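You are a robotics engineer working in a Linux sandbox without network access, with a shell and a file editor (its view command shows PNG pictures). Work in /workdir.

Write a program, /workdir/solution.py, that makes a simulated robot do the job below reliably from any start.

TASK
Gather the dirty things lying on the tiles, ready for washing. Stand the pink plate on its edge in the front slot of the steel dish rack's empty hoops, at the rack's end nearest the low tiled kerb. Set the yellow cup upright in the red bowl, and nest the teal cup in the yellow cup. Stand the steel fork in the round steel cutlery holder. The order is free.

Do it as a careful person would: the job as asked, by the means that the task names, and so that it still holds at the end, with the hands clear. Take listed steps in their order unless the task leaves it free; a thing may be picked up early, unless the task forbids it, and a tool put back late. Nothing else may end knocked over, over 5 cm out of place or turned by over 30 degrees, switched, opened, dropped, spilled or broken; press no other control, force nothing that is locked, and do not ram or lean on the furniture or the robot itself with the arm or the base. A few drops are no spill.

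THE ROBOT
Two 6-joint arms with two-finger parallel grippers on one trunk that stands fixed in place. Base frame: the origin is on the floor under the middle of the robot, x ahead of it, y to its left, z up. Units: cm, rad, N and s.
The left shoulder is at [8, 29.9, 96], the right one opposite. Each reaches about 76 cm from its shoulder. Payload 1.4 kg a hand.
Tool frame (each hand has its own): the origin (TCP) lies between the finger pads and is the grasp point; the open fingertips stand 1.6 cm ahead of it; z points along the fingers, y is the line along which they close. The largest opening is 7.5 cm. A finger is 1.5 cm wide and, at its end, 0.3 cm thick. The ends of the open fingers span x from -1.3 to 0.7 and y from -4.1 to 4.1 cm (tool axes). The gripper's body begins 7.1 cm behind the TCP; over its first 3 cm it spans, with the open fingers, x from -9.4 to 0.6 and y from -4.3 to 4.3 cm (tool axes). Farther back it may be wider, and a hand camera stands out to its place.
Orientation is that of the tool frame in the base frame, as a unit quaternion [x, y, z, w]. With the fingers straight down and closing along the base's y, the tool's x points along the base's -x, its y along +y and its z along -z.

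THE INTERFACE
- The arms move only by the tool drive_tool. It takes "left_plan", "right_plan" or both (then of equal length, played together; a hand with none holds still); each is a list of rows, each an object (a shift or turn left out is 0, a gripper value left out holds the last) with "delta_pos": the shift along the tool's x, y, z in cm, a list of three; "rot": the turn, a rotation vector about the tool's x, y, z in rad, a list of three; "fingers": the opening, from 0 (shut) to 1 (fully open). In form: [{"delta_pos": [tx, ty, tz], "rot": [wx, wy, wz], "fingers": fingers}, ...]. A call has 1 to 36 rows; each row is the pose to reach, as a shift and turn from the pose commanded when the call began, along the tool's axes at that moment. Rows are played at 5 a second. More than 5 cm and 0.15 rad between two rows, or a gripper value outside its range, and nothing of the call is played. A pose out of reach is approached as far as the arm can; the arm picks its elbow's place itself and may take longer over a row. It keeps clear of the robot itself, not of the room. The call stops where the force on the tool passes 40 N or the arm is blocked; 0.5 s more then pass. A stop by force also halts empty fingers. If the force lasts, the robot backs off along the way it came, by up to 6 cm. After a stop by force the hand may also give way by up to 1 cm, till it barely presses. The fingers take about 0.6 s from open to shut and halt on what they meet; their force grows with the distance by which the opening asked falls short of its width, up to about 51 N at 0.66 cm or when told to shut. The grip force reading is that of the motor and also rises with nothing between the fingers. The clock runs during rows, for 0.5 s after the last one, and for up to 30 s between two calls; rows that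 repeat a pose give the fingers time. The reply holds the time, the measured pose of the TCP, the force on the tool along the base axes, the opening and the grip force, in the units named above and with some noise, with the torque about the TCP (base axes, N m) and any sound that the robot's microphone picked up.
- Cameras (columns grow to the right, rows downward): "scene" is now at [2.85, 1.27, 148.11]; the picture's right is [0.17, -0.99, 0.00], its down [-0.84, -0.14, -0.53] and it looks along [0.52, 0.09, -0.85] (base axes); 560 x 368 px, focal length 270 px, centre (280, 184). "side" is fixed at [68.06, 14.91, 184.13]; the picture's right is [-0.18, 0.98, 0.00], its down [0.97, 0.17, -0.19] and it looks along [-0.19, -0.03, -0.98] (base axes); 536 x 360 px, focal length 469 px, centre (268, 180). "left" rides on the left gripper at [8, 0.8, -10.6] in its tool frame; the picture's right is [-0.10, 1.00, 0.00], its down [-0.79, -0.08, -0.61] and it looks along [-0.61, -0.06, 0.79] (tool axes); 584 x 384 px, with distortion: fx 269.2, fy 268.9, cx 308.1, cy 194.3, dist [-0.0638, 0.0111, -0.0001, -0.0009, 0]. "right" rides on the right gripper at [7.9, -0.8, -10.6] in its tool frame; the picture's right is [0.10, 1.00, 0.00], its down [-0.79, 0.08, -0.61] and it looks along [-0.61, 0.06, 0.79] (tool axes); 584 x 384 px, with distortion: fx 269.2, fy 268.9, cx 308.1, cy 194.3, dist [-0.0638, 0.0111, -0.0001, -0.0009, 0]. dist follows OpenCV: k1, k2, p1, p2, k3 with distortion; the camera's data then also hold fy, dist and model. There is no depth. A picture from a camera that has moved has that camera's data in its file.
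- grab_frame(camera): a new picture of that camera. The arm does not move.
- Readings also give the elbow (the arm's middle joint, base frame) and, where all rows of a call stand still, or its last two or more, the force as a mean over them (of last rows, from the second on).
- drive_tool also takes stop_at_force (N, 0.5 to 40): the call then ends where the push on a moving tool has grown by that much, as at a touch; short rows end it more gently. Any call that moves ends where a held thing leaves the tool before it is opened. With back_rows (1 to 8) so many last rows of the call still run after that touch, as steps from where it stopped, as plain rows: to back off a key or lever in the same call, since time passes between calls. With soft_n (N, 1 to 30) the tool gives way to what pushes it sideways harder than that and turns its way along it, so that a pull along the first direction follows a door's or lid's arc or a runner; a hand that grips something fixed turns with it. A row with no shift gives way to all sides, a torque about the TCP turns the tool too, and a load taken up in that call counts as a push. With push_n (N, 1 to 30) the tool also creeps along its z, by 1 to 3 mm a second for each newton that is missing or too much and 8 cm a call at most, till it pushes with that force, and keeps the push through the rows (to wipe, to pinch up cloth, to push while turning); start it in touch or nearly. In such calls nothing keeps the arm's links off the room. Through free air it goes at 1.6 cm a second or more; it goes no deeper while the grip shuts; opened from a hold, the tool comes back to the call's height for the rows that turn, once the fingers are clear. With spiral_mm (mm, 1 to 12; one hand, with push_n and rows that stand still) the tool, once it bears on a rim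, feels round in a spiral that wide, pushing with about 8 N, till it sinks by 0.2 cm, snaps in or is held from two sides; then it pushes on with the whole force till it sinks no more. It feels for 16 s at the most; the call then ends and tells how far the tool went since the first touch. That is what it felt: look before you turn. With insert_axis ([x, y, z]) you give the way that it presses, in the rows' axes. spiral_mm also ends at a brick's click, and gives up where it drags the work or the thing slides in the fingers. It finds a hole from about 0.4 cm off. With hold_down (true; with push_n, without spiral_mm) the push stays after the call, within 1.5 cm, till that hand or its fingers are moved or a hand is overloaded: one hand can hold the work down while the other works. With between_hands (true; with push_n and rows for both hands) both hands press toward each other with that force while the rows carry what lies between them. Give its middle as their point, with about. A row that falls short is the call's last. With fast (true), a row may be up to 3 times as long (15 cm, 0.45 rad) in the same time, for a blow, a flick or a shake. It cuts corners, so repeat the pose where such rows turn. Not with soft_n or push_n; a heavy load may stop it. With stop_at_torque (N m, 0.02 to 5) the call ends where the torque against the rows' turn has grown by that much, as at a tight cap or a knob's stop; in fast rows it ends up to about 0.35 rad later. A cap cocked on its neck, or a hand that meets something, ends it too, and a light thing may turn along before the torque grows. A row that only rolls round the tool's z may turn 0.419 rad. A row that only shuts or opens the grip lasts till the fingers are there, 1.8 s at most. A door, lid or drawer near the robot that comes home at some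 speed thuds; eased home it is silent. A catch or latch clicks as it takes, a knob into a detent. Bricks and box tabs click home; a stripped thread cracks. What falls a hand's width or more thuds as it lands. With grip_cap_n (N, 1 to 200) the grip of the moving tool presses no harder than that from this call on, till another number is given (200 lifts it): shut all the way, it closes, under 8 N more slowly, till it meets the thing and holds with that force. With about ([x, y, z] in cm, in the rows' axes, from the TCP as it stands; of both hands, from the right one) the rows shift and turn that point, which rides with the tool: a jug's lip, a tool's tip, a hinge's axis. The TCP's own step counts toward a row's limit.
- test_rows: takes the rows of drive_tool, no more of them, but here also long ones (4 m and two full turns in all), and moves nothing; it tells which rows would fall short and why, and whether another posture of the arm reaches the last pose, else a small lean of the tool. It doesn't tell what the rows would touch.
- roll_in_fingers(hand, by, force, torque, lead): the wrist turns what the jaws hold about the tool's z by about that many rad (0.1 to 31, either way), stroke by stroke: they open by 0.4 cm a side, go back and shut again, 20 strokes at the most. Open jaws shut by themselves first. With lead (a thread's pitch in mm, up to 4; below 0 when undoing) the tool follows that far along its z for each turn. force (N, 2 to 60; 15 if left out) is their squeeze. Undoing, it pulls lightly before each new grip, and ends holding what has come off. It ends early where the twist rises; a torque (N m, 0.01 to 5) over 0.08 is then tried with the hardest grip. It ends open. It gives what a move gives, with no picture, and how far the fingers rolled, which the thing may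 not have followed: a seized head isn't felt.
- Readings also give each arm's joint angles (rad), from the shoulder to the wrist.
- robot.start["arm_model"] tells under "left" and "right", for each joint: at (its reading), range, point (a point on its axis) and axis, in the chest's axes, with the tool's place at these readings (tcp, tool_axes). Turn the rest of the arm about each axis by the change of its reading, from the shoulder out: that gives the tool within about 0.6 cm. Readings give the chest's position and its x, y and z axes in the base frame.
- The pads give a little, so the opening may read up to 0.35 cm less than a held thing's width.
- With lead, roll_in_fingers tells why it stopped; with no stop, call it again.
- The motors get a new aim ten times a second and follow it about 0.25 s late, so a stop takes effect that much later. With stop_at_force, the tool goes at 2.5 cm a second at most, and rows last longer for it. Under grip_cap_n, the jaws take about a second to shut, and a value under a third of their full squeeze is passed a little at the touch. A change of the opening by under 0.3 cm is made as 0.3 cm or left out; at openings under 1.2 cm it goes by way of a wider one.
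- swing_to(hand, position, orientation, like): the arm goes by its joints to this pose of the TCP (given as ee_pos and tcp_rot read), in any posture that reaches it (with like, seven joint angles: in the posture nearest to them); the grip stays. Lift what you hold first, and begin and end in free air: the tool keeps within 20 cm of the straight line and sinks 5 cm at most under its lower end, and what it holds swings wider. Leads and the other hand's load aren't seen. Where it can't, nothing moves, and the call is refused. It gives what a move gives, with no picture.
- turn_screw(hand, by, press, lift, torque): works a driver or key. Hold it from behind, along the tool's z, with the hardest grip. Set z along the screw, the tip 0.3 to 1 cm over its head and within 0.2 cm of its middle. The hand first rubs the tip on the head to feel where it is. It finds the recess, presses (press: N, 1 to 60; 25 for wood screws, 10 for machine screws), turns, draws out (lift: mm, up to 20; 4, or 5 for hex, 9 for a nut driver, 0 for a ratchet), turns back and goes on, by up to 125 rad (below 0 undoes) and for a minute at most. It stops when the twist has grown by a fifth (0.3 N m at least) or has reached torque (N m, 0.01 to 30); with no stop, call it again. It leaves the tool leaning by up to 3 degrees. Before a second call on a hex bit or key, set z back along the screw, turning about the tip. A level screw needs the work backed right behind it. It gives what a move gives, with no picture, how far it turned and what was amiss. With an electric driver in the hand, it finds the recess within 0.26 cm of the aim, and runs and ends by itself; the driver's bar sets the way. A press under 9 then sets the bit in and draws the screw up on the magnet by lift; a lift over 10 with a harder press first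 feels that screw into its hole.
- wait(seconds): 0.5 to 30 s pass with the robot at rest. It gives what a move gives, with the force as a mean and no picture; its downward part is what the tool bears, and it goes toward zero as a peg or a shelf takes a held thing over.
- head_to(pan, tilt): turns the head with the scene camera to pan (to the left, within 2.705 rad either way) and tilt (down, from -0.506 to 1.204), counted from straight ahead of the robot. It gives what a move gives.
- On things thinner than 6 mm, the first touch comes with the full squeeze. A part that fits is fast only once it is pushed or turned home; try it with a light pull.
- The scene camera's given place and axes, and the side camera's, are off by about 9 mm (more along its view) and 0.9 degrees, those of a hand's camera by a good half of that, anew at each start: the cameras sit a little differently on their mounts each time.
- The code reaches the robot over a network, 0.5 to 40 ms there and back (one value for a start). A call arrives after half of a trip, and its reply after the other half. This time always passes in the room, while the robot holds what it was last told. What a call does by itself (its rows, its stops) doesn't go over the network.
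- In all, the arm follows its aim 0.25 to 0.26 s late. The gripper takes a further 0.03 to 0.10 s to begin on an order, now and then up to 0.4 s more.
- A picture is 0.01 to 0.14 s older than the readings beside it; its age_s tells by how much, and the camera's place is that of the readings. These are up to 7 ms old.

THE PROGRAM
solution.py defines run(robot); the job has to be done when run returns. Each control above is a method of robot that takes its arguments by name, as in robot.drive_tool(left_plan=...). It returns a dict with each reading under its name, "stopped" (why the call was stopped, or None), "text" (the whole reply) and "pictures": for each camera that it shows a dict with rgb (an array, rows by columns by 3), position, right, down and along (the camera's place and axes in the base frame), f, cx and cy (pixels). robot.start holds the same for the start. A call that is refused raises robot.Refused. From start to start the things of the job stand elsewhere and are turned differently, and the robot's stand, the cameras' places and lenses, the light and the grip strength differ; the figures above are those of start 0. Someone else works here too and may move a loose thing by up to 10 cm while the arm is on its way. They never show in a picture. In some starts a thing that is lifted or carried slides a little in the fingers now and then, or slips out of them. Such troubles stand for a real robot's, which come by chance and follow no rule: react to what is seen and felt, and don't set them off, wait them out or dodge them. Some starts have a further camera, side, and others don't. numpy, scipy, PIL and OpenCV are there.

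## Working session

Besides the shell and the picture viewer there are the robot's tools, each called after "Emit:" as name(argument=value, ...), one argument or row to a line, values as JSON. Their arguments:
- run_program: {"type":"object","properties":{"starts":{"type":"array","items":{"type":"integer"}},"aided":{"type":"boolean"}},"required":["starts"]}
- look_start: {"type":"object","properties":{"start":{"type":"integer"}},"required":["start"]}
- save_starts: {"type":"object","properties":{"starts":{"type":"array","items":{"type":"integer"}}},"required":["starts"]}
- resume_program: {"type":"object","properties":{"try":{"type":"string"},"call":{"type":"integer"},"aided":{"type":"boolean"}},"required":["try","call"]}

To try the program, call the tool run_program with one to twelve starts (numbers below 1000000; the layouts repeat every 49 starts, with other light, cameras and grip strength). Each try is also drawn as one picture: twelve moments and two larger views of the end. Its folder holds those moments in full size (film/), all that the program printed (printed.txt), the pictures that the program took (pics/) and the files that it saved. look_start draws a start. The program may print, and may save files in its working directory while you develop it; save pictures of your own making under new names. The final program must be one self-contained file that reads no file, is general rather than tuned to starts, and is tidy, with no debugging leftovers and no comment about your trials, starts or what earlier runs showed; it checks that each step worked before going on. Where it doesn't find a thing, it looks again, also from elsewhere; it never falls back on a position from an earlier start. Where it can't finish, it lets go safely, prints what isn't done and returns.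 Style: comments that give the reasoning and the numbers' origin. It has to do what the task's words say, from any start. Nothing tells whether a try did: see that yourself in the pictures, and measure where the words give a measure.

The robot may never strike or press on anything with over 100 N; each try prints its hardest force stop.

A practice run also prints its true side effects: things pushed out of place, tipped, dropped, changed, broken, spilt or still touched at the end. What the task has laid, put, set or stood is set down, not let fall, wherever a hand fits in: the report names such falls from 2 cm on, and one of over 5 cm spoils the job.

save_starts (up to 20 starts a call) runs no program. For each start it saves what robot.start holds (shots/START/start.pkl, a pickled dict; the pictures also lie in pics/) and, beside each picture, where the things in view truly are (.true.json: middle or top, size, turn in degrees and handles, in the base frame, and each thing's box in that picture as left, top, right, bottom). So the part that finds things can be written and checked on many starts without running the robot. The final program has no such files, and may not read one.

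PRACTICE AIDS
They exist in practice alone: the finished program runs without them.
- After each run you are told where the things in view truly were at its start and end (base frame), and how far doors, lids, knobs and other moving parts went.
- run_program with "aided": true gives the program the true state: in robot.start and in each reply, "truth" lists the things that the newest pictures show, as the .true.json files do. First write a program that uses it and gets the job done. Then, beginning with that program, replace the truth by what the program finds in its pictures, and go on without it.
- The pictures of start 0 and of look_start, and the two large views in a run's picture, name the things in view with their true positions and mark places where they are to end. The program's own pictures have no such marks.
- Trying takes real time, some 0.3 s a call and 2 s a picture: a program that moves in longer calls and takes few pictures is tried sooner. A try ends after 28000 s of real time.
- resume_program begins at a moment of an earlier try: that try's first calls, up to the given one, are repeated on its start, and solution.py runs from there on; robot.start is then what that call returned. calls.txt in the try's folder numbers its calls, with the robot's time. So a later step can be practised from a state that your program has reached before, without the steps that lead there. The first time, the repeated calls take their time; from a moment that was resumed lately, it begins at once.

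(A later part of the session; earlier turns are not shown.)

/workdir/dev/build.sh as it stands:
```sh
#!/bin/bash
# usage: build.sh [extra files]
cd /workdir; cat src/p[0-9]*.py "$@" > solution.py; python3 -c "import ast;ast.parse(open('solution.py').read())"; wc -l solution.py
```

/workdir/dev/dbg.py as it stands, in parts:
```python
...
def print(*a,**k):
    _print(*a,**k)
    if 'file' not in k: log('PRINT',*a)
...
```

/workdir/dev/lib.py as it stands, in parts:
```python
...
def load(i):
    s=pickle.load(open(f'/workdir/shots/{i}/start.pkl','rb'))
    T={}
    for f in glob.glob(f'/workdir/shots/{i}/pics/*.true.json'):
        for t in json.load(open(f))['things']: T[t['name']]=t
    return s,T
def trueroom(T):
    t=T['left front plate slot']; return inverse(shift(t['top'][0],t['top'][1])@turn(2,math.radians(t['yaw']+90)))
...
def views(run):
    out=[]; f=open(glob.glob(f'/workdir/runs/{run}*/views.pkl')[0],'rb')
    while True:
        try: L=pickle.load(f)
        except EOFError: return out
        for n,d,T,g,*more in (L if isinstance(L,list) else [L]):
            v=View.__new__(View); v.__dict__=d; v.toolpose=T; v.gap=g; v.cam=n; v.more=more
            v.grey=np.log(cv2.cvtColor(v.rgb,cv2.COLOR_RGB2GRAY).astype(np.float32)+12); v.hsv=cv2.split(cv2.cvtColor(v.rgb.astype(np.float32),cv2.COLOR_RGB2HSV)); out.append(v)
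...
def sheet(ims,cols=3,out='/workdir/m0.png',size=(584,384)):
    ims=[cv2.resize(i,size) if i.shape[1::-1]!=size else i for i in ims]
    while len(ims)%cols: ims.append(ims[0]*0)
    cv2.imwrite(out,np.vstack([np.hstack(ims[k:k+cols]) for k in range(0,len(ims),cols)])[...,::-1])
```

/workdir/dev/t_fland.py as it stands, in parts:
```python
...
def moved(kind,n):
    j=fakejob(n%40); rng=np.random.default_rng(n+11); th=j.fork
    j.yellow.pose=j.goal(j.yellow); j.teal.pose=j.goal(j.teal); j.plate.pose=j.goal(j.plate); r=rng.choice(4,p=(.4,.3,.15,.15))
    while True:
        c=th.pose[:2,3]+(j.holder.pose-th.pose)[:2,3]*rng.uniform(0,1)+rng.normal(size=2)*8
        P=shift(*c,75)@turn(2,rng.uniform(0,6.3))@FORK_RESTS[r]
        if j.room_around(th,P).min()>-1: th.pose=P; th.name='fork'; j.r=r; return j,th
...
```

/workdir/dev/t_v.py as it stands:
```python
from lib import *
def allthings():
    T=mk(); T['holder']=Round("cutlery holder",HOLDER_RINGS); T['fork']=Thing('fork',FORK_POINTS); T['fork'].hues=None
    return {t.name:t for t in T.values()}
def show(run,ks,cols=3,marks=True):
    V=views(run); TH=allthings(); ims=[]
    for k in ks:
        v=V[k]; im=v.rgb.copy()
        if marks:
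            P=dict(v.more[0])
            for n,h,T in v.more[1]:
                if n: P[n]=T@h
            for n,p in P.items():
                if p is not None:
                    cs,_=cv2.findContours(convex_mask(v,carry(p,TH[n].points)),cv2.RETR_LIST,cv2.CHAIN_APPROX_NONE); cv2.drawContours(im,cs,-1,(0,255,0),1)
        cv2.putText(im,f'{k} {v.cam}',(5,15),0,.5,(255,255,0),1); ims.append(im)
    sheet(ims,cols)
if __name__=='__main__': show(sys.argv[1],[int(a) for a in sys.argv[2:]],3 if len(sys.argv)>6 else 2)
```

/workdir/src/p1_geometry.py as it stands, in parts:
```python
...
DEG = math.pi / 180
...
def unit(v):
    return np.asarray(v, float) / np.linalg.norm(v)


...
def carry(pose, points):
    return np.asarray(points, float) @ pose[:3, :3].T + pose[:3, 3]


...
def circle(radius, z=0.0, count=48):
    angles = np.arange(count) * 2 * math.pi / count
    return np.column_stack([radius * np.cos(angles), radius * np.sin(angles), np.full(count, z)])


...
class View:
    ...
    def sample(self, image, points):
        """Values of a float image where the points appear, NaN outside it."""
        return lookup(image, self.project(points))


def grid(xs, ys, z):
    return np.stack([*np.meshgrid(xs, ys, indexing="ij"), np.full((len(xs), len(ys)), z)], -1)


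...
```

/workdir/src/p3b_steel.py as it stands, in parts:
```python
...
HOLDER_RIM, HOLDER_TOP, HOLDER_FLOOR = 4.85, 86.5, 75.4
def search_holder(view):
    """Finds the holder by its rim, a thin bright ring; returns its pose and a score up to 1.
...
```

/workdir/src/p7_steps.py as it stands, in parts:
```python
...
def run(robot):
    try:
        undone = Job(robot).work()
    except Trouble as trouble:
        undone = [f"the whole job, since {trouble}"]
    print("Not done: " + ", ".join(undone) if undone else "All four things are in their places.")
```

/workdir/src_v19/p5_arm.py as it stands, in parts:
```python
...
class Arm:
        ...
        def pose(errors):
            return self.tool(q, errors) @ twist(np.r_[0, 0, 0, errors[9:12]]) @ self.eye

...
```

```bash
cd /workdir/dev; sed -i 's/    while True:$/    j.searching=False\n    while True:/' t_fland.py; ALL=1 OMP_NUM_THREADS=1 timeout 400 python3 t_fland.py 0:50
```

```text
True rest 0 yaw -118 holder [-31. -28.] 0 [[-49. -27.]] move_fork r 5.9 x0 f+1 t-27 s-21 | stand_fork l 4.8 x-1 f+1 t10 s0 4s
True rest 3 yaw 90 holder [-31. -37.] 2 [[-56. -42.]] stand_fork r 2.6 x-4 f+1 t-13 s12 2s
True rest 0 yaw 39 holder [-31. -33.] 1 [[-34. -27.]] slide r 3.3 | stand_fork r 2.6 x0 f+1 t30 s0 8s
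True rest 2 yaw 83 holder [-31. -27.] 3 [[-37. -25.]] move_fork l 8.2 x7 f+1 t-31 s-36 | stand_fork l 2.1 x-2 f+1 t17 s18 3s
True rest 1 yaw -154 holder [-30. -26.] 4 [[-46. -34.]] stand_fork r 2.8 x3 f-1 t-35 s-0 2s
True rest 1 yaw -136 holder [-31. -26.] 5 [[-34. -18.]] slide l 6.4 | move_fork l 3.8 x4 f+1 t-20 s-0 | stand_fork l 2.1 x5 f-1 t-15 s-0 4s
True rest 2 yaw 78 holder [-30. -37.] 6 [[-51. -44.]] move_fork r 4.4 x2 f+1 t-18 s-20 | stand_fork r 2.2 x-2 f+1 t17 s18 4s
True rest 1 yaw 156 holder [-31. -27.] 8 [[-22. -19.]] move_fork l 5.2 x7 f+1 t-35 s-0 | stand_fork r 1.8 x5 f-1 t-5 s0 4s
True rest 0 yaw -10 holder [-31. -25.] 7 [[-32. -33.]] slide r 4.8 | move_fork r 4.9 x0 f-1 t30 s-0 | stand_fork r 3.4 x1 f+1 t30 s0 6s
True rest 2 yaw -14 holder [-31. -25.] 10 [[-37. -34.]] move_fork r 9.6 x-5 f-1 t41 s-42 | stand_fork l 2.2 x-4 f+1 t7 s8 3s
True rest 0 yaw 148 holder [-31. -33.] 9 [[-30. -21.]] move_fork l 5.5 x1 f+1 t-30 s0 | move_fork l 5.7 x1 f+1 t0 s-0 | stand_fork r 6.2 x1 f+1 t30 s0 7s
True rest 0 yaw 19 holder [-30. -28.] 11 [[-23. -18.]] slide l 5.0 | move_fork l 5.0 x-2 f-1 t30 s-0 | stand_fork l 3.3 x0 f+1 t30 s0 5s
True rest 1 yaw -165 holder [-30. -25.] 12 [[-44. -31.]] move_fork r 4.9 x4 f+1 t-32 s21 | stand_fork l 1.8 x5 f-1 t5 s-0 3s
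True rest 0 yaw 128 holder [-31. -24.] 14 [[-46. -32.]] stand_fork r 2.4 x-2 f+1 t20 s0 2s
True rest 0 yaw 11 holder [-31. -34.] 13 [[-38. -24.]] move_fork r 6.3 x0 f-1 t30 s-0 | stand_fork r 5.3 x-2 f+1 t20 s0 3s
True rest 1 yaw -66 holder [-31. -25.] 15 [[-38.  -5.]] stand_fork l 1.9 x5 f-1 t5 s-0 4s
True rest 1 yaw -24 holder [-31. -25.] 16 [[-40. -29.]] slide l 6.1 | stand_fork r 2.1 x5 f-1 t-5 s-0 5s
True rest 3 yaw -168 holder [-30. -30.] 17 [[-44. -39.]] move_fork r 7.9 x7 f+1 t-33 s33 | stand_fork l 2.5 x-4 f+1 t-3 s2 3s
True rest 0 yaw 47 holder [-30. -25.] 18 [[-42. -25.]] move_fork l 7.6 x0 f+1 t-27 s21 | stand_fork l 4.5 x-1 f+1 t10 s-0 3s
True rest 0 yaw -77 holder [-30. -28.] 19 [[-46. -32.]] stand_fork r 2.4 x-2 f+1 t20 s0 2s
True rest 3 yaw -115 holder [-31. -25.] 20 [[-43. -42.]] stand_fork r 3.3 x-2 f+1 t7 s-8 2s
True rest 0 yaw -112 holder [-30. -28.] 21 [[-40. -25.]] stand_fork l 3.0 x-1 f+1 t30 s0 2s
True rest 1 yaw 73 holder [-30. -27.] 22 [[-45. -19.]] stand_fork r 1.9 x5 f-1 t5 s-0 2s
True rest 0 yaw -172 holder [-30. -30.] 23 [[-34. -25.]] slide l 3.1 | stand_fork r 3.7 x-2 f+1 t10 s0 4s
True rest 0 yaw -113 holder [-29. -23.] 25 [[-47. -24.]] stand_fork l 3.2 x-2 f+1 t30 s0 2s
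True rest 2 yaw 115 holder [-31. -27.] 26 [[-46. -24.]] stand_fork r 2.4 x-4 f+1 t-3 s-2 2s
True rest 0 yaw 35 holder [-30. -30.] 24 [[-31. -24.]] slide r 3.2 | stand_fork r 2.5 x0 f+1 t30 s0 8s
True rest 1 yaw 158 holder [-31. -25.] 27 [[-47. -12.]] move_fork r 3.7 x4 f+1 t10 s-0 | stand_fork r 1.8 x5 f-1 t-5 s0 3s
True rest 1 yaw -21 holder [-29. -24.] 28 [[-29.  -9.]] stand_fork l 3.8 x5 f-1 t15 s-0 2s
True rest 2 yaw -111 holder [-31. -25.] 29 [[-44. -19.]] move_fork l 4.1 x0 f-1 t27 s-27 | stand_fork l 2.3 x-4 f+1 t7 s8 3s
True rest 2 yaw 34 holder [-30. -34.] 31 [[-36. -16.]] move_fork r 3.6 x-2 f-1 t-3 s2 | stand_fork r 2.0 x-2 f+1 t17 s18 3s
True rest 1 yaw 152 holder [-30. -25.] 32 [[-46. -24.]] stand_fork r 2.4 x5 f-1 t-5 s-0 2s
True rest 3 yaw 122 holder [-29. -31.] 30 [[-43. -40.]] move_fork r 4.1 x-2 f+1 t-33 s32 | stand_fork r 2.1 x-4 f+1 t-3 s2 7s
True rest 0 yaw 59 holder [-31. -30.] 33 [[-44. -11.]] stand_fork l 2.6 x-2 f+1 t20 s0 2s
True rest 1 yaw -176 holder [-30. -36.] 34 [[-40. -26.]] move_fork r 4.5 x4 f+1 t22 s-21 | stand_fork r 1.8 x5 f-1 t-15 s0 3s
True rest 3 yaw -175 holder [-30. -29.] 35 [[-48. -25.]] stand_fork r 2.8 x-4 f+1 t-13 s12 2s
True rest 2 yaw -175 holder [-30. -30.] 36 [[-48. -36.]] move_fork r 4.5 x-2 f+1 t-3 s2 | stand_fork r 2.0 x-2 f+1 t17 s18 4s
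True rest 0 yaw -124 holder [-29. -24.] 37 [[-38. -12.]] move_fork l 5.3 x0 f-1 t30 s0 | stand_fork l 5.0 x-2 f+1 t20 s-0 3s
True rest 2 yaw 152 holder [-30. -29.] 39 [[-35. -37.]] stand_fork r 4.3 x-2 f+1 t17 s18 2s
True rest 0 yaw -176 holder [-31. -28.] 38 [[-48. -43.]] stand_fork r 3.1 x-2 f+1 t20 s0 3s
True rest 3 yaw -76 holder [-31. -28.] 40 [[-45. -20.]] move_fork l 4.0 x-2 f-1 t27 s27 | stand_fork l 2.3 x-4 f+1 t7 s-8 3s
True rest 0 yaw 0 holder [-31. -37.] 42 [[-27. -23.]] move_fork r 4.3 x0 f-1 t30 s-0 | stand_fork r 3.3 x0 f+1 t30 s0 3s
True rest 1 yaw -161 holder [-31. -33.] 41 [[-40. -29.]] move_fork r 4.5 x4 f+1 t-18 s24 | stand_fork r 1.8 x5 f-1 t-15 s-0 7s
True rest 0 yaw 31 holder [-31. -27.] 43 [[-30. -12.]] stand_fork l 3.9 x-1 f+1 t10 s0 2s
True rest 2 yaw 178 holder [-30. -26.] 44 [[-35. -14.]] stand_fork r 2.9 x-4 f+1 t-13 s-12 2s
True rest 1 yaw 142 holder [-30. -37.] 46 [[-29. -24.]] stand_fork r 2.2 x5 f-1 t-35 s0 2s
True rest 2 yaw -164 holder [-31. -26.] 45 [[-35. -18.]] move_fork l 5.1 x2 f+1 t-33 s-35 | stand_fork l 2.1 x-4 f+1 t-3 s-2 3s
True rest 0 yaw -55 holder [-31. -25.] 47 [[-50. -36.]] move_fork r 4.8 x0 f+1 t14 s-24 | stand_fork r 3.2 x0 f+1 t30 s-0 3s
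True rest 1 yaw 37 holder [-31. -27.] 48 [[-48. -31.]] move_fork l 4.8 x4 f+1 t-18 s-24 | stand_fork r 1.8 x5 f-1 t-5 s0 4s
True rest 0 yaw -48 holder [-31. -33.] 49 [[-43. -27.]] stand_fork r 2.5 x0 f+1 t30 s0 2s
50 of 50 without trouble 50 slides 7
```

```bash
cd /workdir; dev/build.sh dev/dbg.py
```

```text
2025 solution.py
```

Emit:
run_program(
  starts=[83,34,88,39,7,36],
  aided=true,
)

```text
start 83: the program ran to its end; ended at 321 s after 144 calls; force stops 0; side effects: none; picture: runs/021_start83/film.png
truly, at the start (base frame, cm): pink plate middle [53.7, -37.0, 76.7], turned 146.0 degrees; left front plate slot top [68.7, -59.9, 84.5], turned -132.0 degrees; yellow cup middle [41.7, -53.1, 79.0], turned -132.0 degrees; dirty bowl top [39.7, -16.6, 76.0], turned 62.0 degrees; teal cup middle [23.5, -50.9, 79.0], turned 147.0 degrees; dirty cup top [41.7, -53.1, 75.6], turned -132.0 degrees; fork middle [9.2, -46.7, 76.1], turned -121.0 degrees; spoon holder top [22.4, -66.5, 75.4], turned 140.0 degrees; red bowl middle [39.7, -16.6, 78.2], turned 62.0 degrees; steel spoon holder middle [22.4, -66.5, 80.8], turned 140.0 degrees
truly, at the end (base frame, cm): pink plate middle [69.5, -60.9, 94.6], turned -117.0 degrees; left front plate slot top [68.7, -59.9, 84.5], turned -132.0 degrees; yellow cup middle [39.9, -16.7, 80.0], turned -148.0 degrees; dirty bowl top [39.7, -16.6, 76.0], turned 62.0 degrees; teal cup middle [39.9, -16.7, 85.0], turned -161.0 degrees; dirty cup top [39.9, -16.7, 76.6], turned -148.0 degrees; fork middle [9.2, -46.7, 76.1], turned -121.0 degrees; spoon holder top [22.4, -66.5, 75.4], turned 140.0 degrees; steel spoon holder middle [22.4, -66.5, 80.8], turned 140.0 degrees; steel wok turner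 middle [9.0, -85.2, 85.1], turned 160.0 degrees; blue scouring sponge middle [35.9, -72.2, 75.9]; big wash pot middle [-0.1, -82.1, 81.3], turned -145.0 degrees
truly, parts that move: blue tap lever turns from 0 (shut) to 90 (open) degrees: 0 at the start, 0 to 0 on the way, 0 at the end
Not done: fork

start 34: the program ran to its end; ended at 411 s after 238 calls; force stops 0; side effects: none; picture: runs/021_start34/film.png
truly, at the start (base frame, cm): pink plate middle [53.7, -37.0, 76.7], turned 146.0 degrees; left front plate slot top [68.7, -59.9, 84.5], turned -132.0 degrees; yellow cup middle [41.7, -53.1, 79.0], turned -132.0 degrees; dirty bowl top [39.7, -16.6, 76.0], turned 62.0 degrees; teal cup middle [23.5, -50.9, 79.0], turned 147.0 degrees; dirty cup top [41.7, -53.1, 75.6], turned -132.0 degrees; fork middle [9.2, -46.7, 76.1], turned -121.0 degrees; spoon holder top [22.4, -66.5, 75.4], turned 140.0 degrees; red bowl middle [39.7, -16.6, 78.2], turned 62.0 degrees; steel spoon holder middle [22.4, -66.5, 80.8], turned 140.0 degrees
truly, at the end (base frame, cm): pink plate middle [69.5, -60.8, 94.4], turned -121.0 degrees; left front plate slot top [68.7, -59.9, 84.5], turned -132.0 degrees; yellow cup middle [39.6, -16.7, 80.0], turned -162.0 degrees; dirty bowl top [39.7, -16.6, 76.0], turned 62.0 degrees; teal cup middle [39.6, -16.7, 84.7], turned -107.0 degrees; dirty cup top [39.6, -16.7, 76.6], turned -162.0 degrees; fork middle [9.2, -46.7, 76.1], turned -121.0 degrees; spoon holder top [22.4, -66.5, 75.4], turned 140.0 degrees; steel spoon holder middle [22.4, -66.5, 80.8], turned 140.0 degrees; steel wok turner middle [9.0, -85.2, 85.1], turned 160.0 degrees; blue scouring sponge middle [35.9, -72.2, 75.9]; big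 wash pot middle [-0.1, -82.1, 81.3], turned -145.0 degrees
truly, parts that move: blue tap lever turns from 0 (shut) to 90 (open) degrees: 0 at the start, 0 to 0 on the way, 0 at the end
Not done: fork

start 88: the program ran to its end; ended at 292 s after 160 calls; force stops 0; side effects: none; picture: runs/021_start88/film.png
truly, at the start (base frame, cm): pink plate middle [50.8, 6.3, 76.7], turned -97.0 degrees; left front plate slot top [76.1, -1.2, 84.5], turned -97.0 degrees; yellow cup middle [46.8, -13.5, 79.0], turned -99.0 degrees; dirty bowl top [28.6, 16.3, 76.0], turned 145.0 degrees; teal cup middle [36.1, -8.4, 79.0], turned -107.0 degrees; dirty cup top [46.8, -13.5, 75.6], turned -99.0 degrees; fork middle [20.5, -18.4, 76.1], turned 79.0 degrees; red bowl middle [28.6, 16.3, 78.2], turned 145.0 degrees; steel spoon holder middle [42.3, -26.3, 80.8], turned -8.0 degrees
truly, at the end (base frame, cm): pink plate middle [77.3, -1.6, 94.4], turned 62.0 degrees; left front plate slot top [76.1, -1.2, 84.5], turned -97.0 degrees; yellow cup middle [29.0, 17.2, 80.0], turned -18.0 degrees; dirty bowl top [28.6, 16.3, 76.0], turned 145.0 degrees; teal cup middle [29.0, 17.2, 84.5], turned -95.0 degrees; dirty cup top [29.0, 17.2, 76.6], turned -18.0 degrees; fork middle [43.6, -24.9, 83.3], turned -127.0 degrees; steel wok turner middle [42.3, -56.6, 85.1], turned -164.0 degrees; big wash pot middle [33.0, -59.3, 81.3], turned -110.0 degrees; steel spoon holder middle [42.4, -26.2, 80.8], turned -8.0 degrees; red bowl middle [28.6, 16.3, 78.2], turned 145.0 degrees; white soap tub middle [29.3, -88.5, 107.6], turned 11.0 degrees
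fork: the fork is not where it was
All four things are in their places.

start 39: the program ran to its end; ended at 240 s after 132 calls; force stops 0; side effects: none; picture: runs/021_start39/film.png
truly, at the start (base frame, cm): pink plate middle [50.8, 6.3, 76.7], turned -97.0 degrees; left front plate slot top [76.1, -1.2, 84.5], turned -97.0 degrees; yellow cup middle [46.8, -13.5, 79.0], turned -99.0 degrees; dirty bowl top [28.6, 16.3, 76.0], turned 145.0 degrees; teal cup middle [36.1, -8.4, 79.0], turned -107.0 degrees; dirty cup top [46.8, -13.5, 75.6], turned -99.0 degrees; fork middle [20.5, -18.4, 76.1], turned 79.0 degrees; spoon holder top [42.3, -26.3, 75.4], turned -8.0 degrees; red bowl middle [28.6, 16.3, 78.2], turned 145.0 degrees; steel spoon holder middle [42.3, -26.3, 80.8], turned -8.0 degrees
truly, at the end (base frame, cm): pink plate middle [77.0, -1.6, 95.2], turned 83.0 degrees; left front plate slot top [76.1, -1.2, 84.5], turned -97.0 degrees; yellow cup middle [28.8, 16.7, 80.0], turned -24.0 degrees; dirty bowl top [28.6, 16.3, 76.0], turned 145.0 degrees; teal cup middle [28.8, 16.7, 84.5], turned -153.0 degrees; dirty cup top [28.8, 16.7, 76.6], turned -24.0 degrees; fork middle [43.8, -24.9, 83.3], turned -127.0 degrees; steel wok turner middle [42.3, -56.6, 85.1], turned -164.0 degrees; big wash pot middle [33.0, -59.3, 81.3], turned -110.0 degrees; blue tap lever middle [22.3, -69.0, 120.2], turned to 0.0 degrees (shut 0.0, open 90.0); steel spoon holder middle [42.4, -26.2, 80.8], turned -8.0 degrees; red bowl middle [28.6, 16.3, 78.2], turned 145.0 degrees; white soap tub middle [29.3, -88.5, 107.6], turned 11.0 degrees
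truly, parts that move: blue tap lever turns from 0 (shut) to 90 (open) degrees: 0 at the start, 0 to 0 on the way, 0 at the end
fork: the fork is not where it was
All four things are in their places.

start 7: the program ran to its end; ended at 264 s after 147 calls; force stops 0; side effects: none; picture: runs/021_start7/film.png
truly, at the start (base frame, cm): pink plate middle [51.5, 11.7, 76.7], turned 3.0 degrees; left front plate slot top [77.9, 2.8, 84.5], turned -92.0 degrees; yellow cup middle [52.9, -9.5, 79.0], turned -92.0 degrees; dirty bowl top [27.0, 10.1, 76.0], turned 162.0 degrees; teal cup middle [42.3, -8.9, 79.0], turned 110.0 degrees; dirty cup top [52.9, -9.5, 75.6], turned -92.0 degrees; fork middle [23.3, -18.7, 76.1], turned 66.0 degrees; spoon holder top [46.5, -21.2, 75.4], turned -92.0 degrees; steel spoon holder middle [46.5, -21.2, 80.8], turned -92.0 degrees; red bowl middle [27.0, 10.1, 78.2], turned 162.0 degrees; blue scouring sponge middle [60.9, -27.7, 75.9]
truly, at the end (base frame, cm): pink plate middle [78.4, 2.3, 95.1], turned -98.0 degrees; left front plate slot top [77.9, 2.8, 84.5], turned -92.0 degrees; yellow cup middle [26.4, 9.8, 80.0], turned -27.0 degrees; dirty bowl top [26.3, 9.8, 76.0], turned 161.0 degrees; teal cup middle [26.4, 9.8, 84.5], turned -156.0 degrees; dirty cup top [26.4, 9.8, 76.6], turned -27.0 degrees; fork middle [48.2, -21.3, 83.3], turned 178.0 degrees; spoon holder top [46.4, -21.2, 75.4], turned -92.0 degrees; big wash pot middle [39.7, -58.6, 81.3], turned -105.0 degrees; steel wok turner middle [48.7, -55.1, 85.1], turned -160.0 degrees; steel spoon holder middle [46.4, -21.2, 80.8], turned -92.0 degrees
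truly, parts that move: blue tap lever turns from 0 (shut) to 90 (open) degrees: 0 at the start, 0 to 0 on the way, 0 at the end
All four things are in their places.

start 36: the program ran to its end; ended at 209 s after 122 calls; force stops 0; side effects: none; picture: runs/021_start36/film.png
truly, at the start (base frame, cm): pink plate middle [49.2, 11.8, 76.7], turned 7.0 degrees; left front plate slot top [74.7, 6.3, 84.5], turned -91.0 degrees; yellow cup middle [49.9, -6.5, 79.0], turned -91.0 degrees; dirty bowl top [26.2, 16.8, 76.0], turned -100.0 degrees; teal cup middle [36.3, -7.3, 79.0], turned -57.0 degrees; dirty cup top [49.9, -6.5, 75.6], turned -91.0 degrees; fork middle [26.5, -26.5, 76.1], turned -12.0 degrees; spoon holder top [44.6, -23.6, 75.4], turned 178.0 degrees; red bowl middle [26.2, 16.8, 78.2], turned -100.0 degrees; steel spoon holder middle [44.6, -23.6, 80.8], turned 178.0 degrees
truly, at the end (base frame, cm): pink plate middle [75.9, 6.1, 94.4], turned 91.0 degrees; left front plate slot top [74.7, 6.3, 84.5], turned -91.0 degrees; yellow cup middle [26.4, 18.0, 80.0], turned -19.0 degrees; dirty bowl top [26.2, 16.8, 76.0], turned -100.0 degrees; teal cup middle [26.4, 17.9, 84.9], turned -51.0 degrees; dirty cup top [26.4, 18.0, 76.6], turned -19.0 degrees; fork middle [46.0, -24.7, 83.3], turned 140.0 degrees; steel wok turner middle [46.5, -52.2, 85.1], turned -159.0 degrees; big wash pot middle [37.6, -55.8, 81.3], turned -104.0 degrees; steel spoon holder middle [44.6, -23.6, 80.8], turned 178.0 degrees; red bowl middle [26.2, 16.8, 78.2], turned -100.0 degrees; blue scouring sponge middle [58.2, -24.6, 75.9]
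All four things are in their places.
```

```bash
cd /workdir; grep -v "rows at" runs/021_start83/log.txt | cut -c1-150 | grep -v "bowl\|holder\|cup\|plate" | head -120
```

```text
>survey
      TRUE fork [-51.16 -31.2   76.1 ] tilt 0 yaw -79 [75.0, 77.2] 
  overview 0
>look_at  
  look 1 left sd 0.29
  look 2 left sd 0.23
>look_at  
  look 3 right sd 0.25
  look 4 right sd 0.23
  look 5 right sd 0.22
>look_at  
  look 6 right sd 0.17
  look 7 right sd 0.15
  look 8 right sd 0.18
>look_at  
  look 9 right sd 0.17
>look_at  
  look 10 right sd 0.18
>look_at  
  look 11 right sd 0.12
     fork ([-53.1, -30.5, 75.0], -78, 0) 
<survey cpu 10s
>set_yellow
  look 12 right sd 0.14
     -> [-24.54 -13.45  75.47] 0
   t=77.2 fingers 0 -> 0.44 23.4 [-26.56 -10.52  82.56] F [-2.9  1.1  0.7]  
>look_in_hand right
  look 13 right sd 0.19
     held [ 2.25 -3.49  6.55] [-0.35  0.01 -0.94] [-0.82 -0.49  0.3 ]
     -> [-50.55  12.22  75.19] -2
>let_go right 
   t=88.1 fingers 2.5 -> 2.45 0.1 [-51.54  15.55  83.48] F [-0.9 -1.   0.5]  
>back_out right
>survey
  overview 14
>look_at  
  look 15 left sd 0.20
>look_at  
  look 16 right sd 0.13
>look_at  
  look 17 right sd 0.12
>look_at  
  look 18 right sd 0.11
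>look_at  
  look 19 right sd 0.13
>look_at  
  look 20 right sd 0.10
     fork ([-53.1, -30.4, 75.0], -78, 0) 
<survey cpu 8s
>nest_teal
  look 21 right sd 0.12
     -> [-39.67 -24.28  75.72] -10
   t=150.5 fingers 0 -> 0.39 23.8 [-37.68 -27.28  82.95] F [-0.1  0.8  0.3]  
>look_in_hand right
  look 22 right sd 0.14
     held [2.12 3.4  6.92] [-0.3  -0.02 -0.95] [-0.71 -0.67  0.24]
     -> [-50.31  12.18  76.35] -4
>let_go right 
   t=161.8 fingers 2.5 -> 2.48 0.0 [-46.89  12.02  88.61] F [ 0.9  0.1 -0.2]  
>back_out right
>survey
  overview 23
>look_at  
  look 24 left sd 0.16
>look_at  
  look 25 right sd 0.11
>look_at  
  look 26 right sd 0.10
>look_at  
  look 27 right sd 0.09
>look_at  
  look 28 right sd 0.11
>look_at  
  look 29 right sd 0.08
     fork ([-53.1, -30.4, 75.0], -78, 0) 
<survey cpu 9s
  look 30 right sd 0.08
  look 31 right sd 0.08
  look 32 right sd 0.23
     -> [-27.01   5.87  75.33] 0
   t=233.1 fingers 0 -> 0.54 58.2 [-30.94  -1.42  78.27] F [-1.7 -0.2  3. ]  
>look_in_hand right
  look 33 right sd 0.13
     held [0.02 0.98 9.37] [-0.01  0.92 -0.4 ] [ 0.04 -0.4  -0.92]
   t=251.5 fingers 2.0 -> 2.06 0.3 [ -8.33   0.19 102.42] F [-2.   0.9  0.7]  
>let_go right 
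   t=252.6 fingers 4.5 -> 4.56 0.2 [ -8.32   0.19 102.43] F [-2.6  1.   0.6]  
>tip_up right  
>back_out right
>survey
  overview 34
>look_at  
  look 35 left sd 0.14
>look_at  
  look 36 right sd 0.09
>look_at  
  look 37 right sd 0.09
>look_at  
  look 38 right sd 0.07
>look_at  
  look 39 right sd 0.09
>look_at  
  look 40 right sd 0.07
     fork ([-53.1, -30.5, 75.0], -79, 0) 
<survey cpu 9s
PRINT Not done: fork
```

```bash
cd /workdir; grep "holder" runs/021_start83/log.txt runs/020_start83/log.txt runs/019_start83/log.txt runs/021_start34/log.txt | cut -c1-150; cd dev; python3 t_v.py 021_start83 0 2 5 8 9 10 11 34 37
```

```text
runs/021_start83/log.txt:      TRUE steel spoon holder [-28.13 -37.19  80.8 ] tilt 0 yaw 182 [75.0, 86.5] 
runs/021_start83/log.txt:     cutlery holder None 
runs/021_start83/log.txt:     cutlery holder None 
runs/021_start83/log.txt:     cutlery holder None 
runs/021_start83/log.txt:     cutlery holder None 
runs/020_start83/log.txt:      TRUE steel spoon holder [-28.13 -37.19  80.8 ] tilt 0 yaw 182 [75.0, 86.5] 
runs/020_start83/log.txt:     cutlery holder None 
runs/020_start83/log.txt:     cutlery holder ([-29.2, -36.0, 75.0], 0, 0) 
runs/020_start83/log.txt:     cutlery holder ([-29.2, -36.0, 75.0], 0, 0) 
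runs/020_start83/log.txt:     cutlery holder ([-29.2, -36.2, 75.0], 0, 0) 
runs/020_start83/log.txt:     cutlery holder ([-29.2, -36.0, 75.0], 0, 0) 
runs/020_start83/log.txt:     cutlery holder ([-29.2, -36.0, 75.0], 0, 0) 
runs/020_start83/log.txt:     cutlery holder ([-29.4, -36.2, 75.0], 0, 0) 
runs/020_start83/log.txt:     cutlery holder ([-29.4, -36.0, 75.0], 0, 0) 
runs/020_start83/log.txt:     cutlery holder ([-29.4, -36.2, 75.0], 0, 0) 
runs/020_start83/log.txt:     cutlery holder ([-29.4, -36.2, 75.0], 0, 0) 
runs/020_start83/log.txt:     cutlery holder ([-29.4, -36.2, 75.0], 0, 0) 
runs/020_start83/log.txt:     cutlery holder ([-29.4, -36.2, 75.0], 0, 0) 
runs/019_start83/log.txt:      TRUE steel spoon holder [-28.13 -37.19  80.8 ] tilt 0 yaw 182 [75.0, 86.5] 
runs/019_start83/log.txt:     cutlery holder None 
runs/019_start83/log.txt:     cutlery holder ([-29.2, -36.2, 75.0], 0, 0) 
runs/019_start83/log.txt:     cutlery holder ([-29.2, -36.0, 75.0], 0, 0) 
runs/019_start83/log.txt:     cutlery holder ([-29.4, -36.2, 75.0], 0, 0) 
runs/019_start83/log.txt:     cutlery holder ([-29.2, -36.0, 75.0], 0, 0) 
runs/019_start83/log.txt:     cutlery holder ([-29.2, -36.0, 75.0], 0, 0) 
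runs/019_start83/log.txt:     cutlery holder ([-29.4, -36.0, 75.0], 0, 0) 
runs/019_start83/log.txt:     cutlery holder ([-29.4, -36.0, 75.0], 0, 0) 
runs/019_start83/log.txt:     cutlery holder ([-29.4, -36.0, 75.0], 0, 0) 
runs/019_start83/log.txt:     cutlery holder ([-29.4, -36.2, 75.0], 0, 0) 
runs/019_start83/log.txt:     cutlery holder ([-29.4, -36.0, 75.0], 0, 0) 
runs/019_start83/log.txt:     cutlery holder ([-29.4, -36.2, 75.0], 0, 0) 
runs/021_start34/log.txt:      TRUE steel spoon holder [-30.17 -35.82  80.8 ] tilt 0 yaw 183 [75.0, 86.5] 
runs/021_start34/log.txt:     cutlery holder ([-29.6, -36.2, 75.0], 0, 0) 
runs/021_start34/log.txt:     cutlery holder ([-29.4, -36.0, 75.0], 0, 0) 
runs/021_start34/log.txt:     cutlery holder ([-29.6, -36.0, 75.0], 0, 0) 
runs/021_start34/log.txt:     cutlery holder ([-29.6, -36.0, 75.0], 0, 0) 
runs/021_start34/log.txt:     cutlery holder ([-29.6, -36.0, 75.0], 0, 0) 
runs/021_start34/log.txt:     cutlery holder ([-29.6, -36.0, 75.0], 0, 0) 
runs/021_start34/log.txt:     cutlery holder ([-29.6, -36.0, 75.0], 0, 0) 
runs/021_start34/log.txt:     cutlery holder ([-29.6, -36.0, 75.0], 0, 0) 
runs/021_start34/log.txt:     cutlery holder ([-29.6, -36.0, 75.0], 0, 0) 
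runs/021_start34/log.txt:     cutlery holder ([-29.6, -36.0, 75.0], 0, 0) 
runs/021_start34/log.txt:     cutlery holder ([-29.6, -36.0, 75.0], 0, 0) 
runs/021_start34/log.txt:     cutlery holder ([-29.6, -36.0, 75.0], 0, 0) 
```

View /workdir/m0.png

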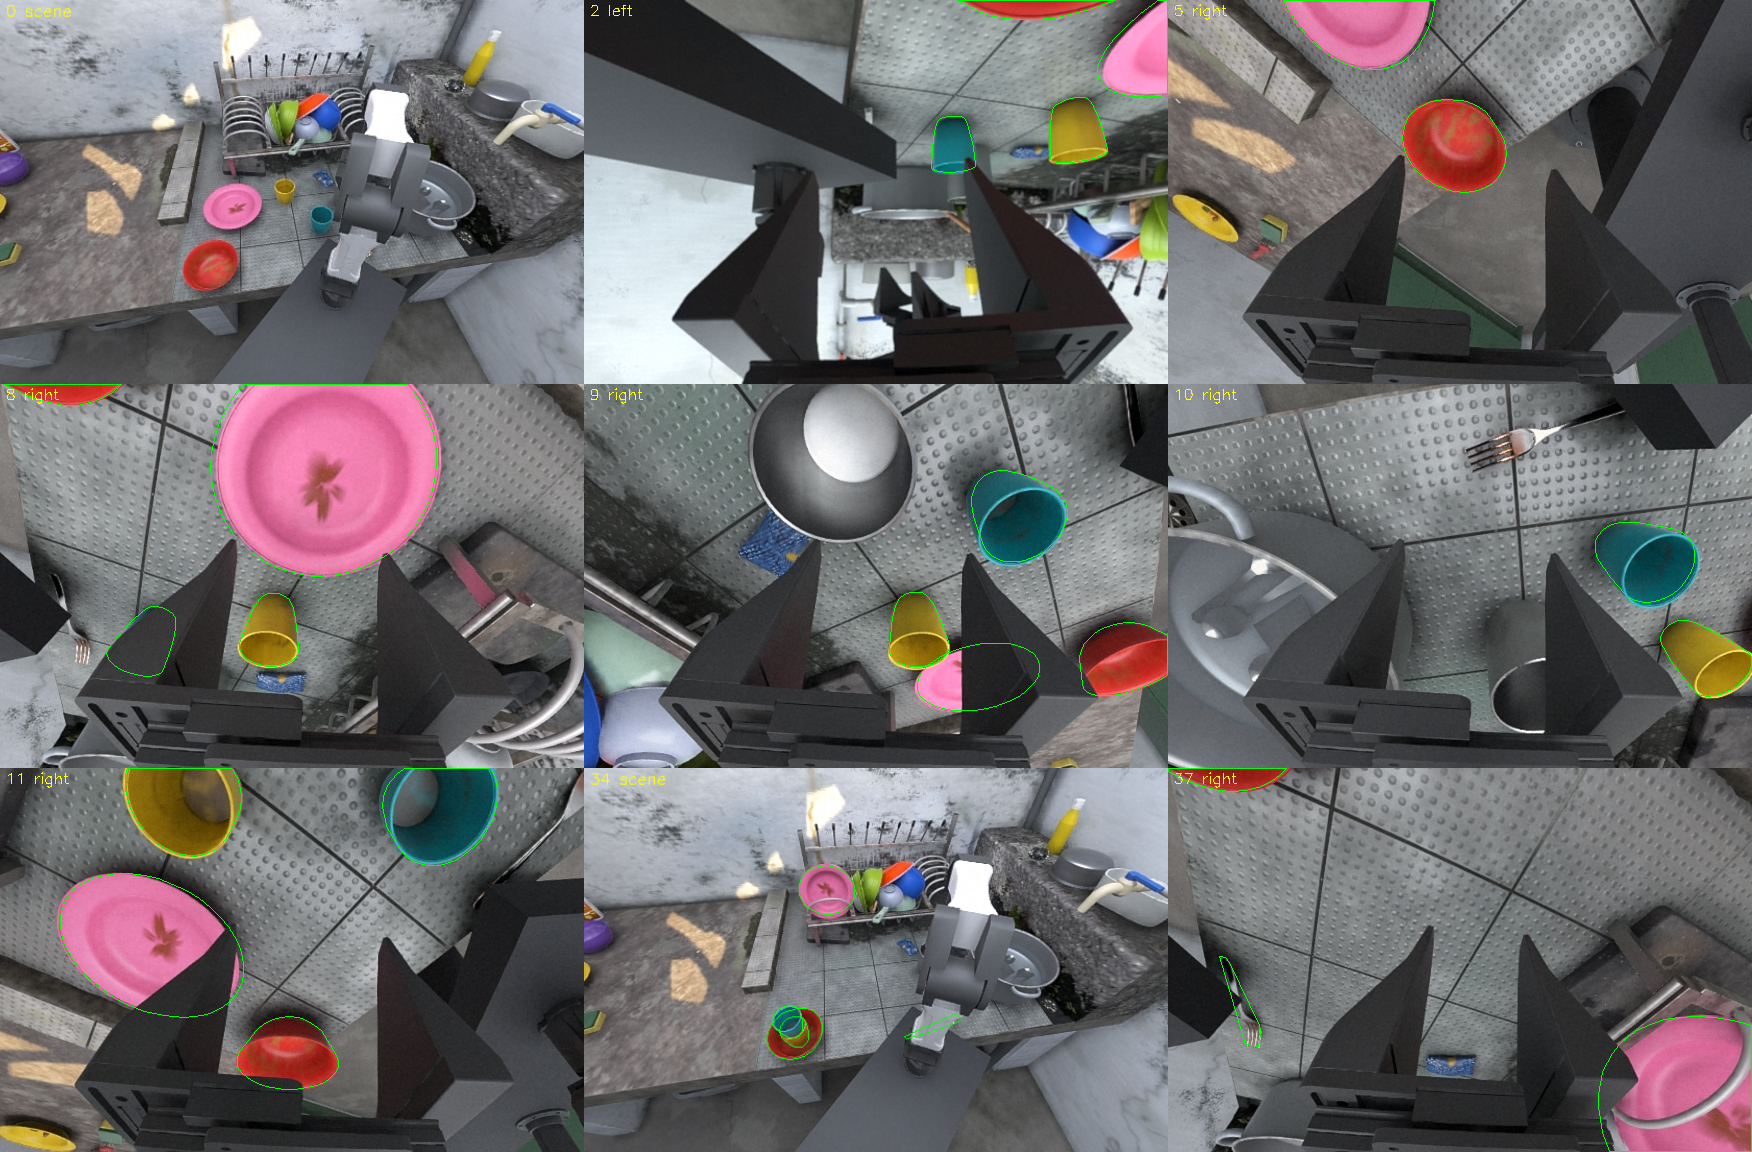

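```bash
cd /workdir/dev; cat > t_hold.py <<'E'
from lib import *
def truth(run):
    n=int(run.split('start')[1])%49; s,T=load(n); t=T.get('steel spoon holder') or T['spoon holder']
    return carry(trueroom(T),t.get('centre') or t['top'])[:2]
def go(run):
    try: V=views(run+'/../'+run)
    except Exception: return []
    c=truth(run); out=[]
    for k,v in enumerate(V):
        P,s=search_holder(v); ring=circle(HOLDER_RIM,HOLDER_TOP)+(*c,0); g=v.sample(v.grey,ring); sight=v.pose[:3,3]-(*c,HOLDER_TOP)
        out.append((run,k,v.cam,s,math.dist(P[:2,3],c),np.mean(~np.isnan(g)),np.linalg.norm(sight),unit(sight)[2],P[:2,3]))
    return out
if __name__=='__main__':
    from multiprocessing import Pool
    runs=[os.path.basename(d) for d in sorted(glob.glob('/workdir/runs/01[479]*')+glob.glob('/workdir/runs/02*'))]
    with Pool(2) as p: R=sum(p.map(go,runs,1),[])
    pickle.dump(R,open('hold.pkl','wb'))
    for cam in ('scene','hand'):
        Q=[r for r in R if (r[2]=='scene')==(cam=='scene')]
        print(cam,len(Q),'true',np.percentile([r[3] for r in Q if r[4]<1.2 and r[5]>.9],(0,2,10,50,90)),'false',np.percentile([r[3] for r in Q if r[4]>1.2],(50,90,99,100)))
    print('well visible but low')
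    for r in R:
        if r[2]!='scene' and r[5]>.75 and r[7]>.55 and (r[3]<.4 or r[4]>1.2): print(*r[:3],np.round(r[3:8],2))
    print('false')
    for r in R:
        if r[3]>.28 and r[4]>1.2: print(*r[:3],np.round(r[3:8],2),r[8])
E
OMP_NUM_THREADS=1 timeout 550 python3 t_hold.py
```

```text
scene 271 true [0.17 0.17 0.4  0.46 0.53] false [0.18 0.21 0.23 0.23]
hand 785 true [0.15 0.17 0.21 0.41 0.68] false [0.14 0.2  0.32 0.35]
well visible but low
014_start16 1 left [ 0.3   0.38  1.   26.75  0.59]
014_start16 7 left [ 0.39  0.29  1.   31.72  0.65]
014_start63 1 left [ 0.24  0.36  1.   27.26  0.57]
014_start69 27 right [ 0.39  0.36  1.   34.93  0.81]
014_start71 20 right [ 0.36  0.07  1.   22.76  0.65]
017_start14 1 left [ 0.24  0.22  1.   27.49  0.57]
017_start34 3 right [ 0.2  18.21  1.   30.92  0.62]
017_start34 13 right [ 0.18 17.71  1.   32.29  0.58]
017_start34 18 right [ 0.17  0.8   1.   32.32  0.59]
017_start34 26 right [ 0.18  3.58  1.   32.27  0.59]
017_start34 30 right [ 0.16  8.93  1.   32.89  0.59]
017_start34 34 right [ 0.15  3.52  1.   32.49  0.58]
017_start34 38 right [ 0.16  3.84  1.   32.49  0.58]
017_start36 3 right [ 0.37  0.25  1.   21.69  0.77]
017_start39 3 right [ 0.32  0.09  1.   23.27  0.62]
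017_start7 3 right [ 0.38  0.19  1.   23.66  0.63]
019_start83 9 right [ 0.25  0.85  0.85 18.21  0.95]
019_start83 10 right [ 0.33  1.3   1.   28.72  0.66]
019_start83 19 right [ 0.27  0.8   1.   18.27  0.94]
019_start83 20 right [ 0.17 14.75  1.   28.59  0.66]
019_start83 24 right [ 0.23  0.8   1.   20.34  0.86]
019_start83 29 right [ 0.22  0.74  1.   23.23  0.72]
019_start83 34 right [ 0.28  0.6   1.   20.38  0.87]
019_start83 39 right [ 0.28  0.8   1.   20.86  0.87]
019_start83 41 right [ 0.21  0.8   1.   32.9   0.58]
019_start83 45 right [ 0.24  0.74  1.   23.24  0.73]
019_start83 48 right [ 0.3   0.8   1.   20.68  0.88]
019_start83 55 right [ 0.2   0.74  1.   23.32  0.72]
019_start83 57 right [ 0.27  0.8   1.   20.48  0.87]
019_start83 63 right [ 0.23  0.51  1.   23.22  0.72]
019_start83 65 right [ 0.29  0.8   1.   20.5   0.87]
019_start83 71 right [ 0.21  0.51  1.   23.47  0.72]
019_start83 73 right [ 0.27  0.8   1.   20.61  0.87]
019_start83 79 right [ 0.19  0.74  1.   23.2   0.72]
019_start83 81 right [ 0.29  0.8   1.   20.56  0.86]
019_start83 86 right [ 0.22  0.74  1.   23.26  0.72]
019_start83 88 right [ 0.27  0.8   1.   20.5   0.86]
019_start83 94 right [ 0.24  0.55  1.   23.57  0.72]
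019_start83 96 right [ 0.28  0.6   1.   20.49  0.86]
019_start83 102 right [ 0.22  0.51  1.   23.3   0.72]
020_start34 3 right [ 0.2  18.08  1.   30.95  0.63]
020_start34 12 right [ 0.38  0.65  1.   30.37  0.62]
020_start34 15 right [ 0.21  0.51  1.   23.38  0.73]
020_start34 16 right [ 0.16 14.64  1.   29.03  0.66]
020_start34 21 right [ 0.32  0.65  1.   31.61  0.61]
020_start34 31 right [ 0.18  4.16  1.   32.33  0.59]
020_start34 35 right [ 0.34  0.65  1.   30.66  0.62]
020_start34 38 right [ 0.24  0.51  1.   23.13  0.73]
020_start34 39 right [ 0.12  2.63  1.   28.94  0.66]
020_start83 9 right [ 0.29  0.85  0.88 18.31  0.95]
020_start83 10 right [ 0.33  1.3   1.   28.82  0.66]
020_start83 19 right [ 0.28  0.8   1.   18.29  0.94]
020_start83 20 right [ 0.16 14.87  1.   28.99  0.66]
020_start83 24 right [ 0.25  0.8   1.   20.36  0.87]
020_start83 29 right [ 0.21  0.66  1.   23.26  0.72]
020_start83 34 right [ 0.28  0.8   1.   20.38  0.86]
020_start83 39 right [ 0.36  0.55  1.   23.55  0.72]
020_start83 42 right [ 0.27  0.8   1.   20.73  0.88]
020_start83 48 right [ 0.25  0.51  1.   23.18  0.73]
020_start83 51 right [ 0.29  0.8   1.   20.98  0.88]
020_start83 54 right [ 0.27  0.8   1.   20.47  0.86]
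020_start83 57 right [ 0.24  0.8   1.   20.67  0.86]
020_start83 60 right [ 0.27  0.8   1.   20.65  0.86]
020_start83 63 right [ 0.28  0.8   1.   20.78  0.86]
020_start83 66 right [ 0.27  0.8   1.   20.7   0.86]
020_start83 69 right [ 0.28  0.8   1.   20.68  0.86]
021_start34 3 right [ 0.22 22.9   1.   30.93  0.62]
021_start34 27 right [ 0.14  2.3   1.   30.46  0.62]
021_start34 31 right [ 0.3   0.84  1.   29.08  0.64]
021_start34 35 right [ 0.24  0.84  1.   30.1   0.62]
021_start34 39 right [ 0.19  0.8   1.   30.39  0.62]
021_start34 43 right [ 0.2   0.6   1.   29.95  0.62]
021_start34 47 right [ 0.24  0.8   1.   30.4   0.61]
021_start34 51 right [ 0.17  1.    1.   30.23  0.62]
021_start34 55 right [ 0.2   0.8   1.   30.23  0.62]
021_start34 59 right [ 0.21  1.03  1.   30.31  0.61]
021_start36 3 right [ 0.37  0.25  1.   21.67  0.77]
021_start39 3 right [ 0.32  0.19  1.   23.21  0.62]
021_start7 3 right [ 0.4   0.19  1.   23.49  0.63]
021_start83 9 right [ 0.27  0.8   0.9  18.15  0.95]
021_start83 10 right [ 0.35  1.3   1.   28.74  0.66]
021_start83 18 right [ 0.26  0.8   0.94 18.36  0.95]
021_start83 19 right [ 0.15  5.04  1.   29.11  0.65]
021_start83 27 right [ 0.28  0.8   0.9  17.75  0.95]
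021_start83 28 right [ 0.15  5.47  1.   29.23  0.66]
021_start83 38 right [ 0.25  0.8   0.9  18.1   0.96]
021_start83 39 right [ 0.14  6.98  1.   28.9   0.65]
false
014_start69 13 left [ 0.35 30.2   1.   34.81  0.32] [-34.4   4.6]
017_start20 13 left [ 0.3  30.23  1.   34.69  0.31] [-34.6   4.6]
017_start20 16 left [ 0.3  27.69  1.   33.15  0.44] [-47.4  -3.4]
017_start39 15 left [ 0.32 33.26  1.   37.39  0.3 ] [-34.4   4. ]
019_start61 30 left [ 0.33 28.67  0.   20.04  0.48] [-46.8  -1.8]
019_start83 10 right [ 0.33  1.3   1.   28.72  0.66] [-28.8 -36.4]
019_start83 84 right [ 0.29 56.28  0.   41.81  0.42] [-51.8  16. ]
020_start83 10 right [ 0.33  1.3   1.   28.82  0.66] [-28.8 -36.4]
021_start36 11 left [ 0.28 46.41  1.   54.68  0.24] [-48.4  12. ]
021_start39 15 left [ 0.32 33.29  1.   37.24  0.29] [-34.6   4. ]
021_start83 10 right [ 0.35  1.3   1.   28.74  0.66] [-28.8 -36.4]
```

```bash
cd /workdir/dev; cat > t_h2.py <<'E'
from t_hold import *
print({str(load(i)[1].get('steel spoon holder',{}).get('size')) for i in range(40)})
ims=[]
for run,k in (('021_start83',9),('021_start83',10),('021_start83',19),('019_start83',24),('019_start83',29),('021_start34',3),('021_start34',0),('021_start7',3),('021_start39',3),('014_start69',27),('014_start63',1),('021_start7',0)):
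    v=views(run)[k]; c=truth(run); cell=.04
    pts=grid(np.arange(-8,8,cell)+c[0],np.arange(-8,8,cell)+c[1],HOLDER_TOP)
    im=np.nan_to_num(v.sample(v.rgb.astype(np.float32),pts)).astype(np.uint8).copy()
    for a in np.arange(0,360,15)*DEG: cv2.circle(im,(int(200+HOLDER_RIM/cell*math.cos(a)),int(200+HOLDER_RIM/cell*math.sin(a))),1,(0,255,0),-1)
    cv2.putText(im,f'{run} {k}',(5,15),0,.5,(255,255,0),1); ims.append(im)
sheet(ims,4,size=(400,400))
E
OMP_NUM_THREADS=1 python3 t_h2.py
```

```text
{'None', '[10.0, 9.8, 11.5]'}
```

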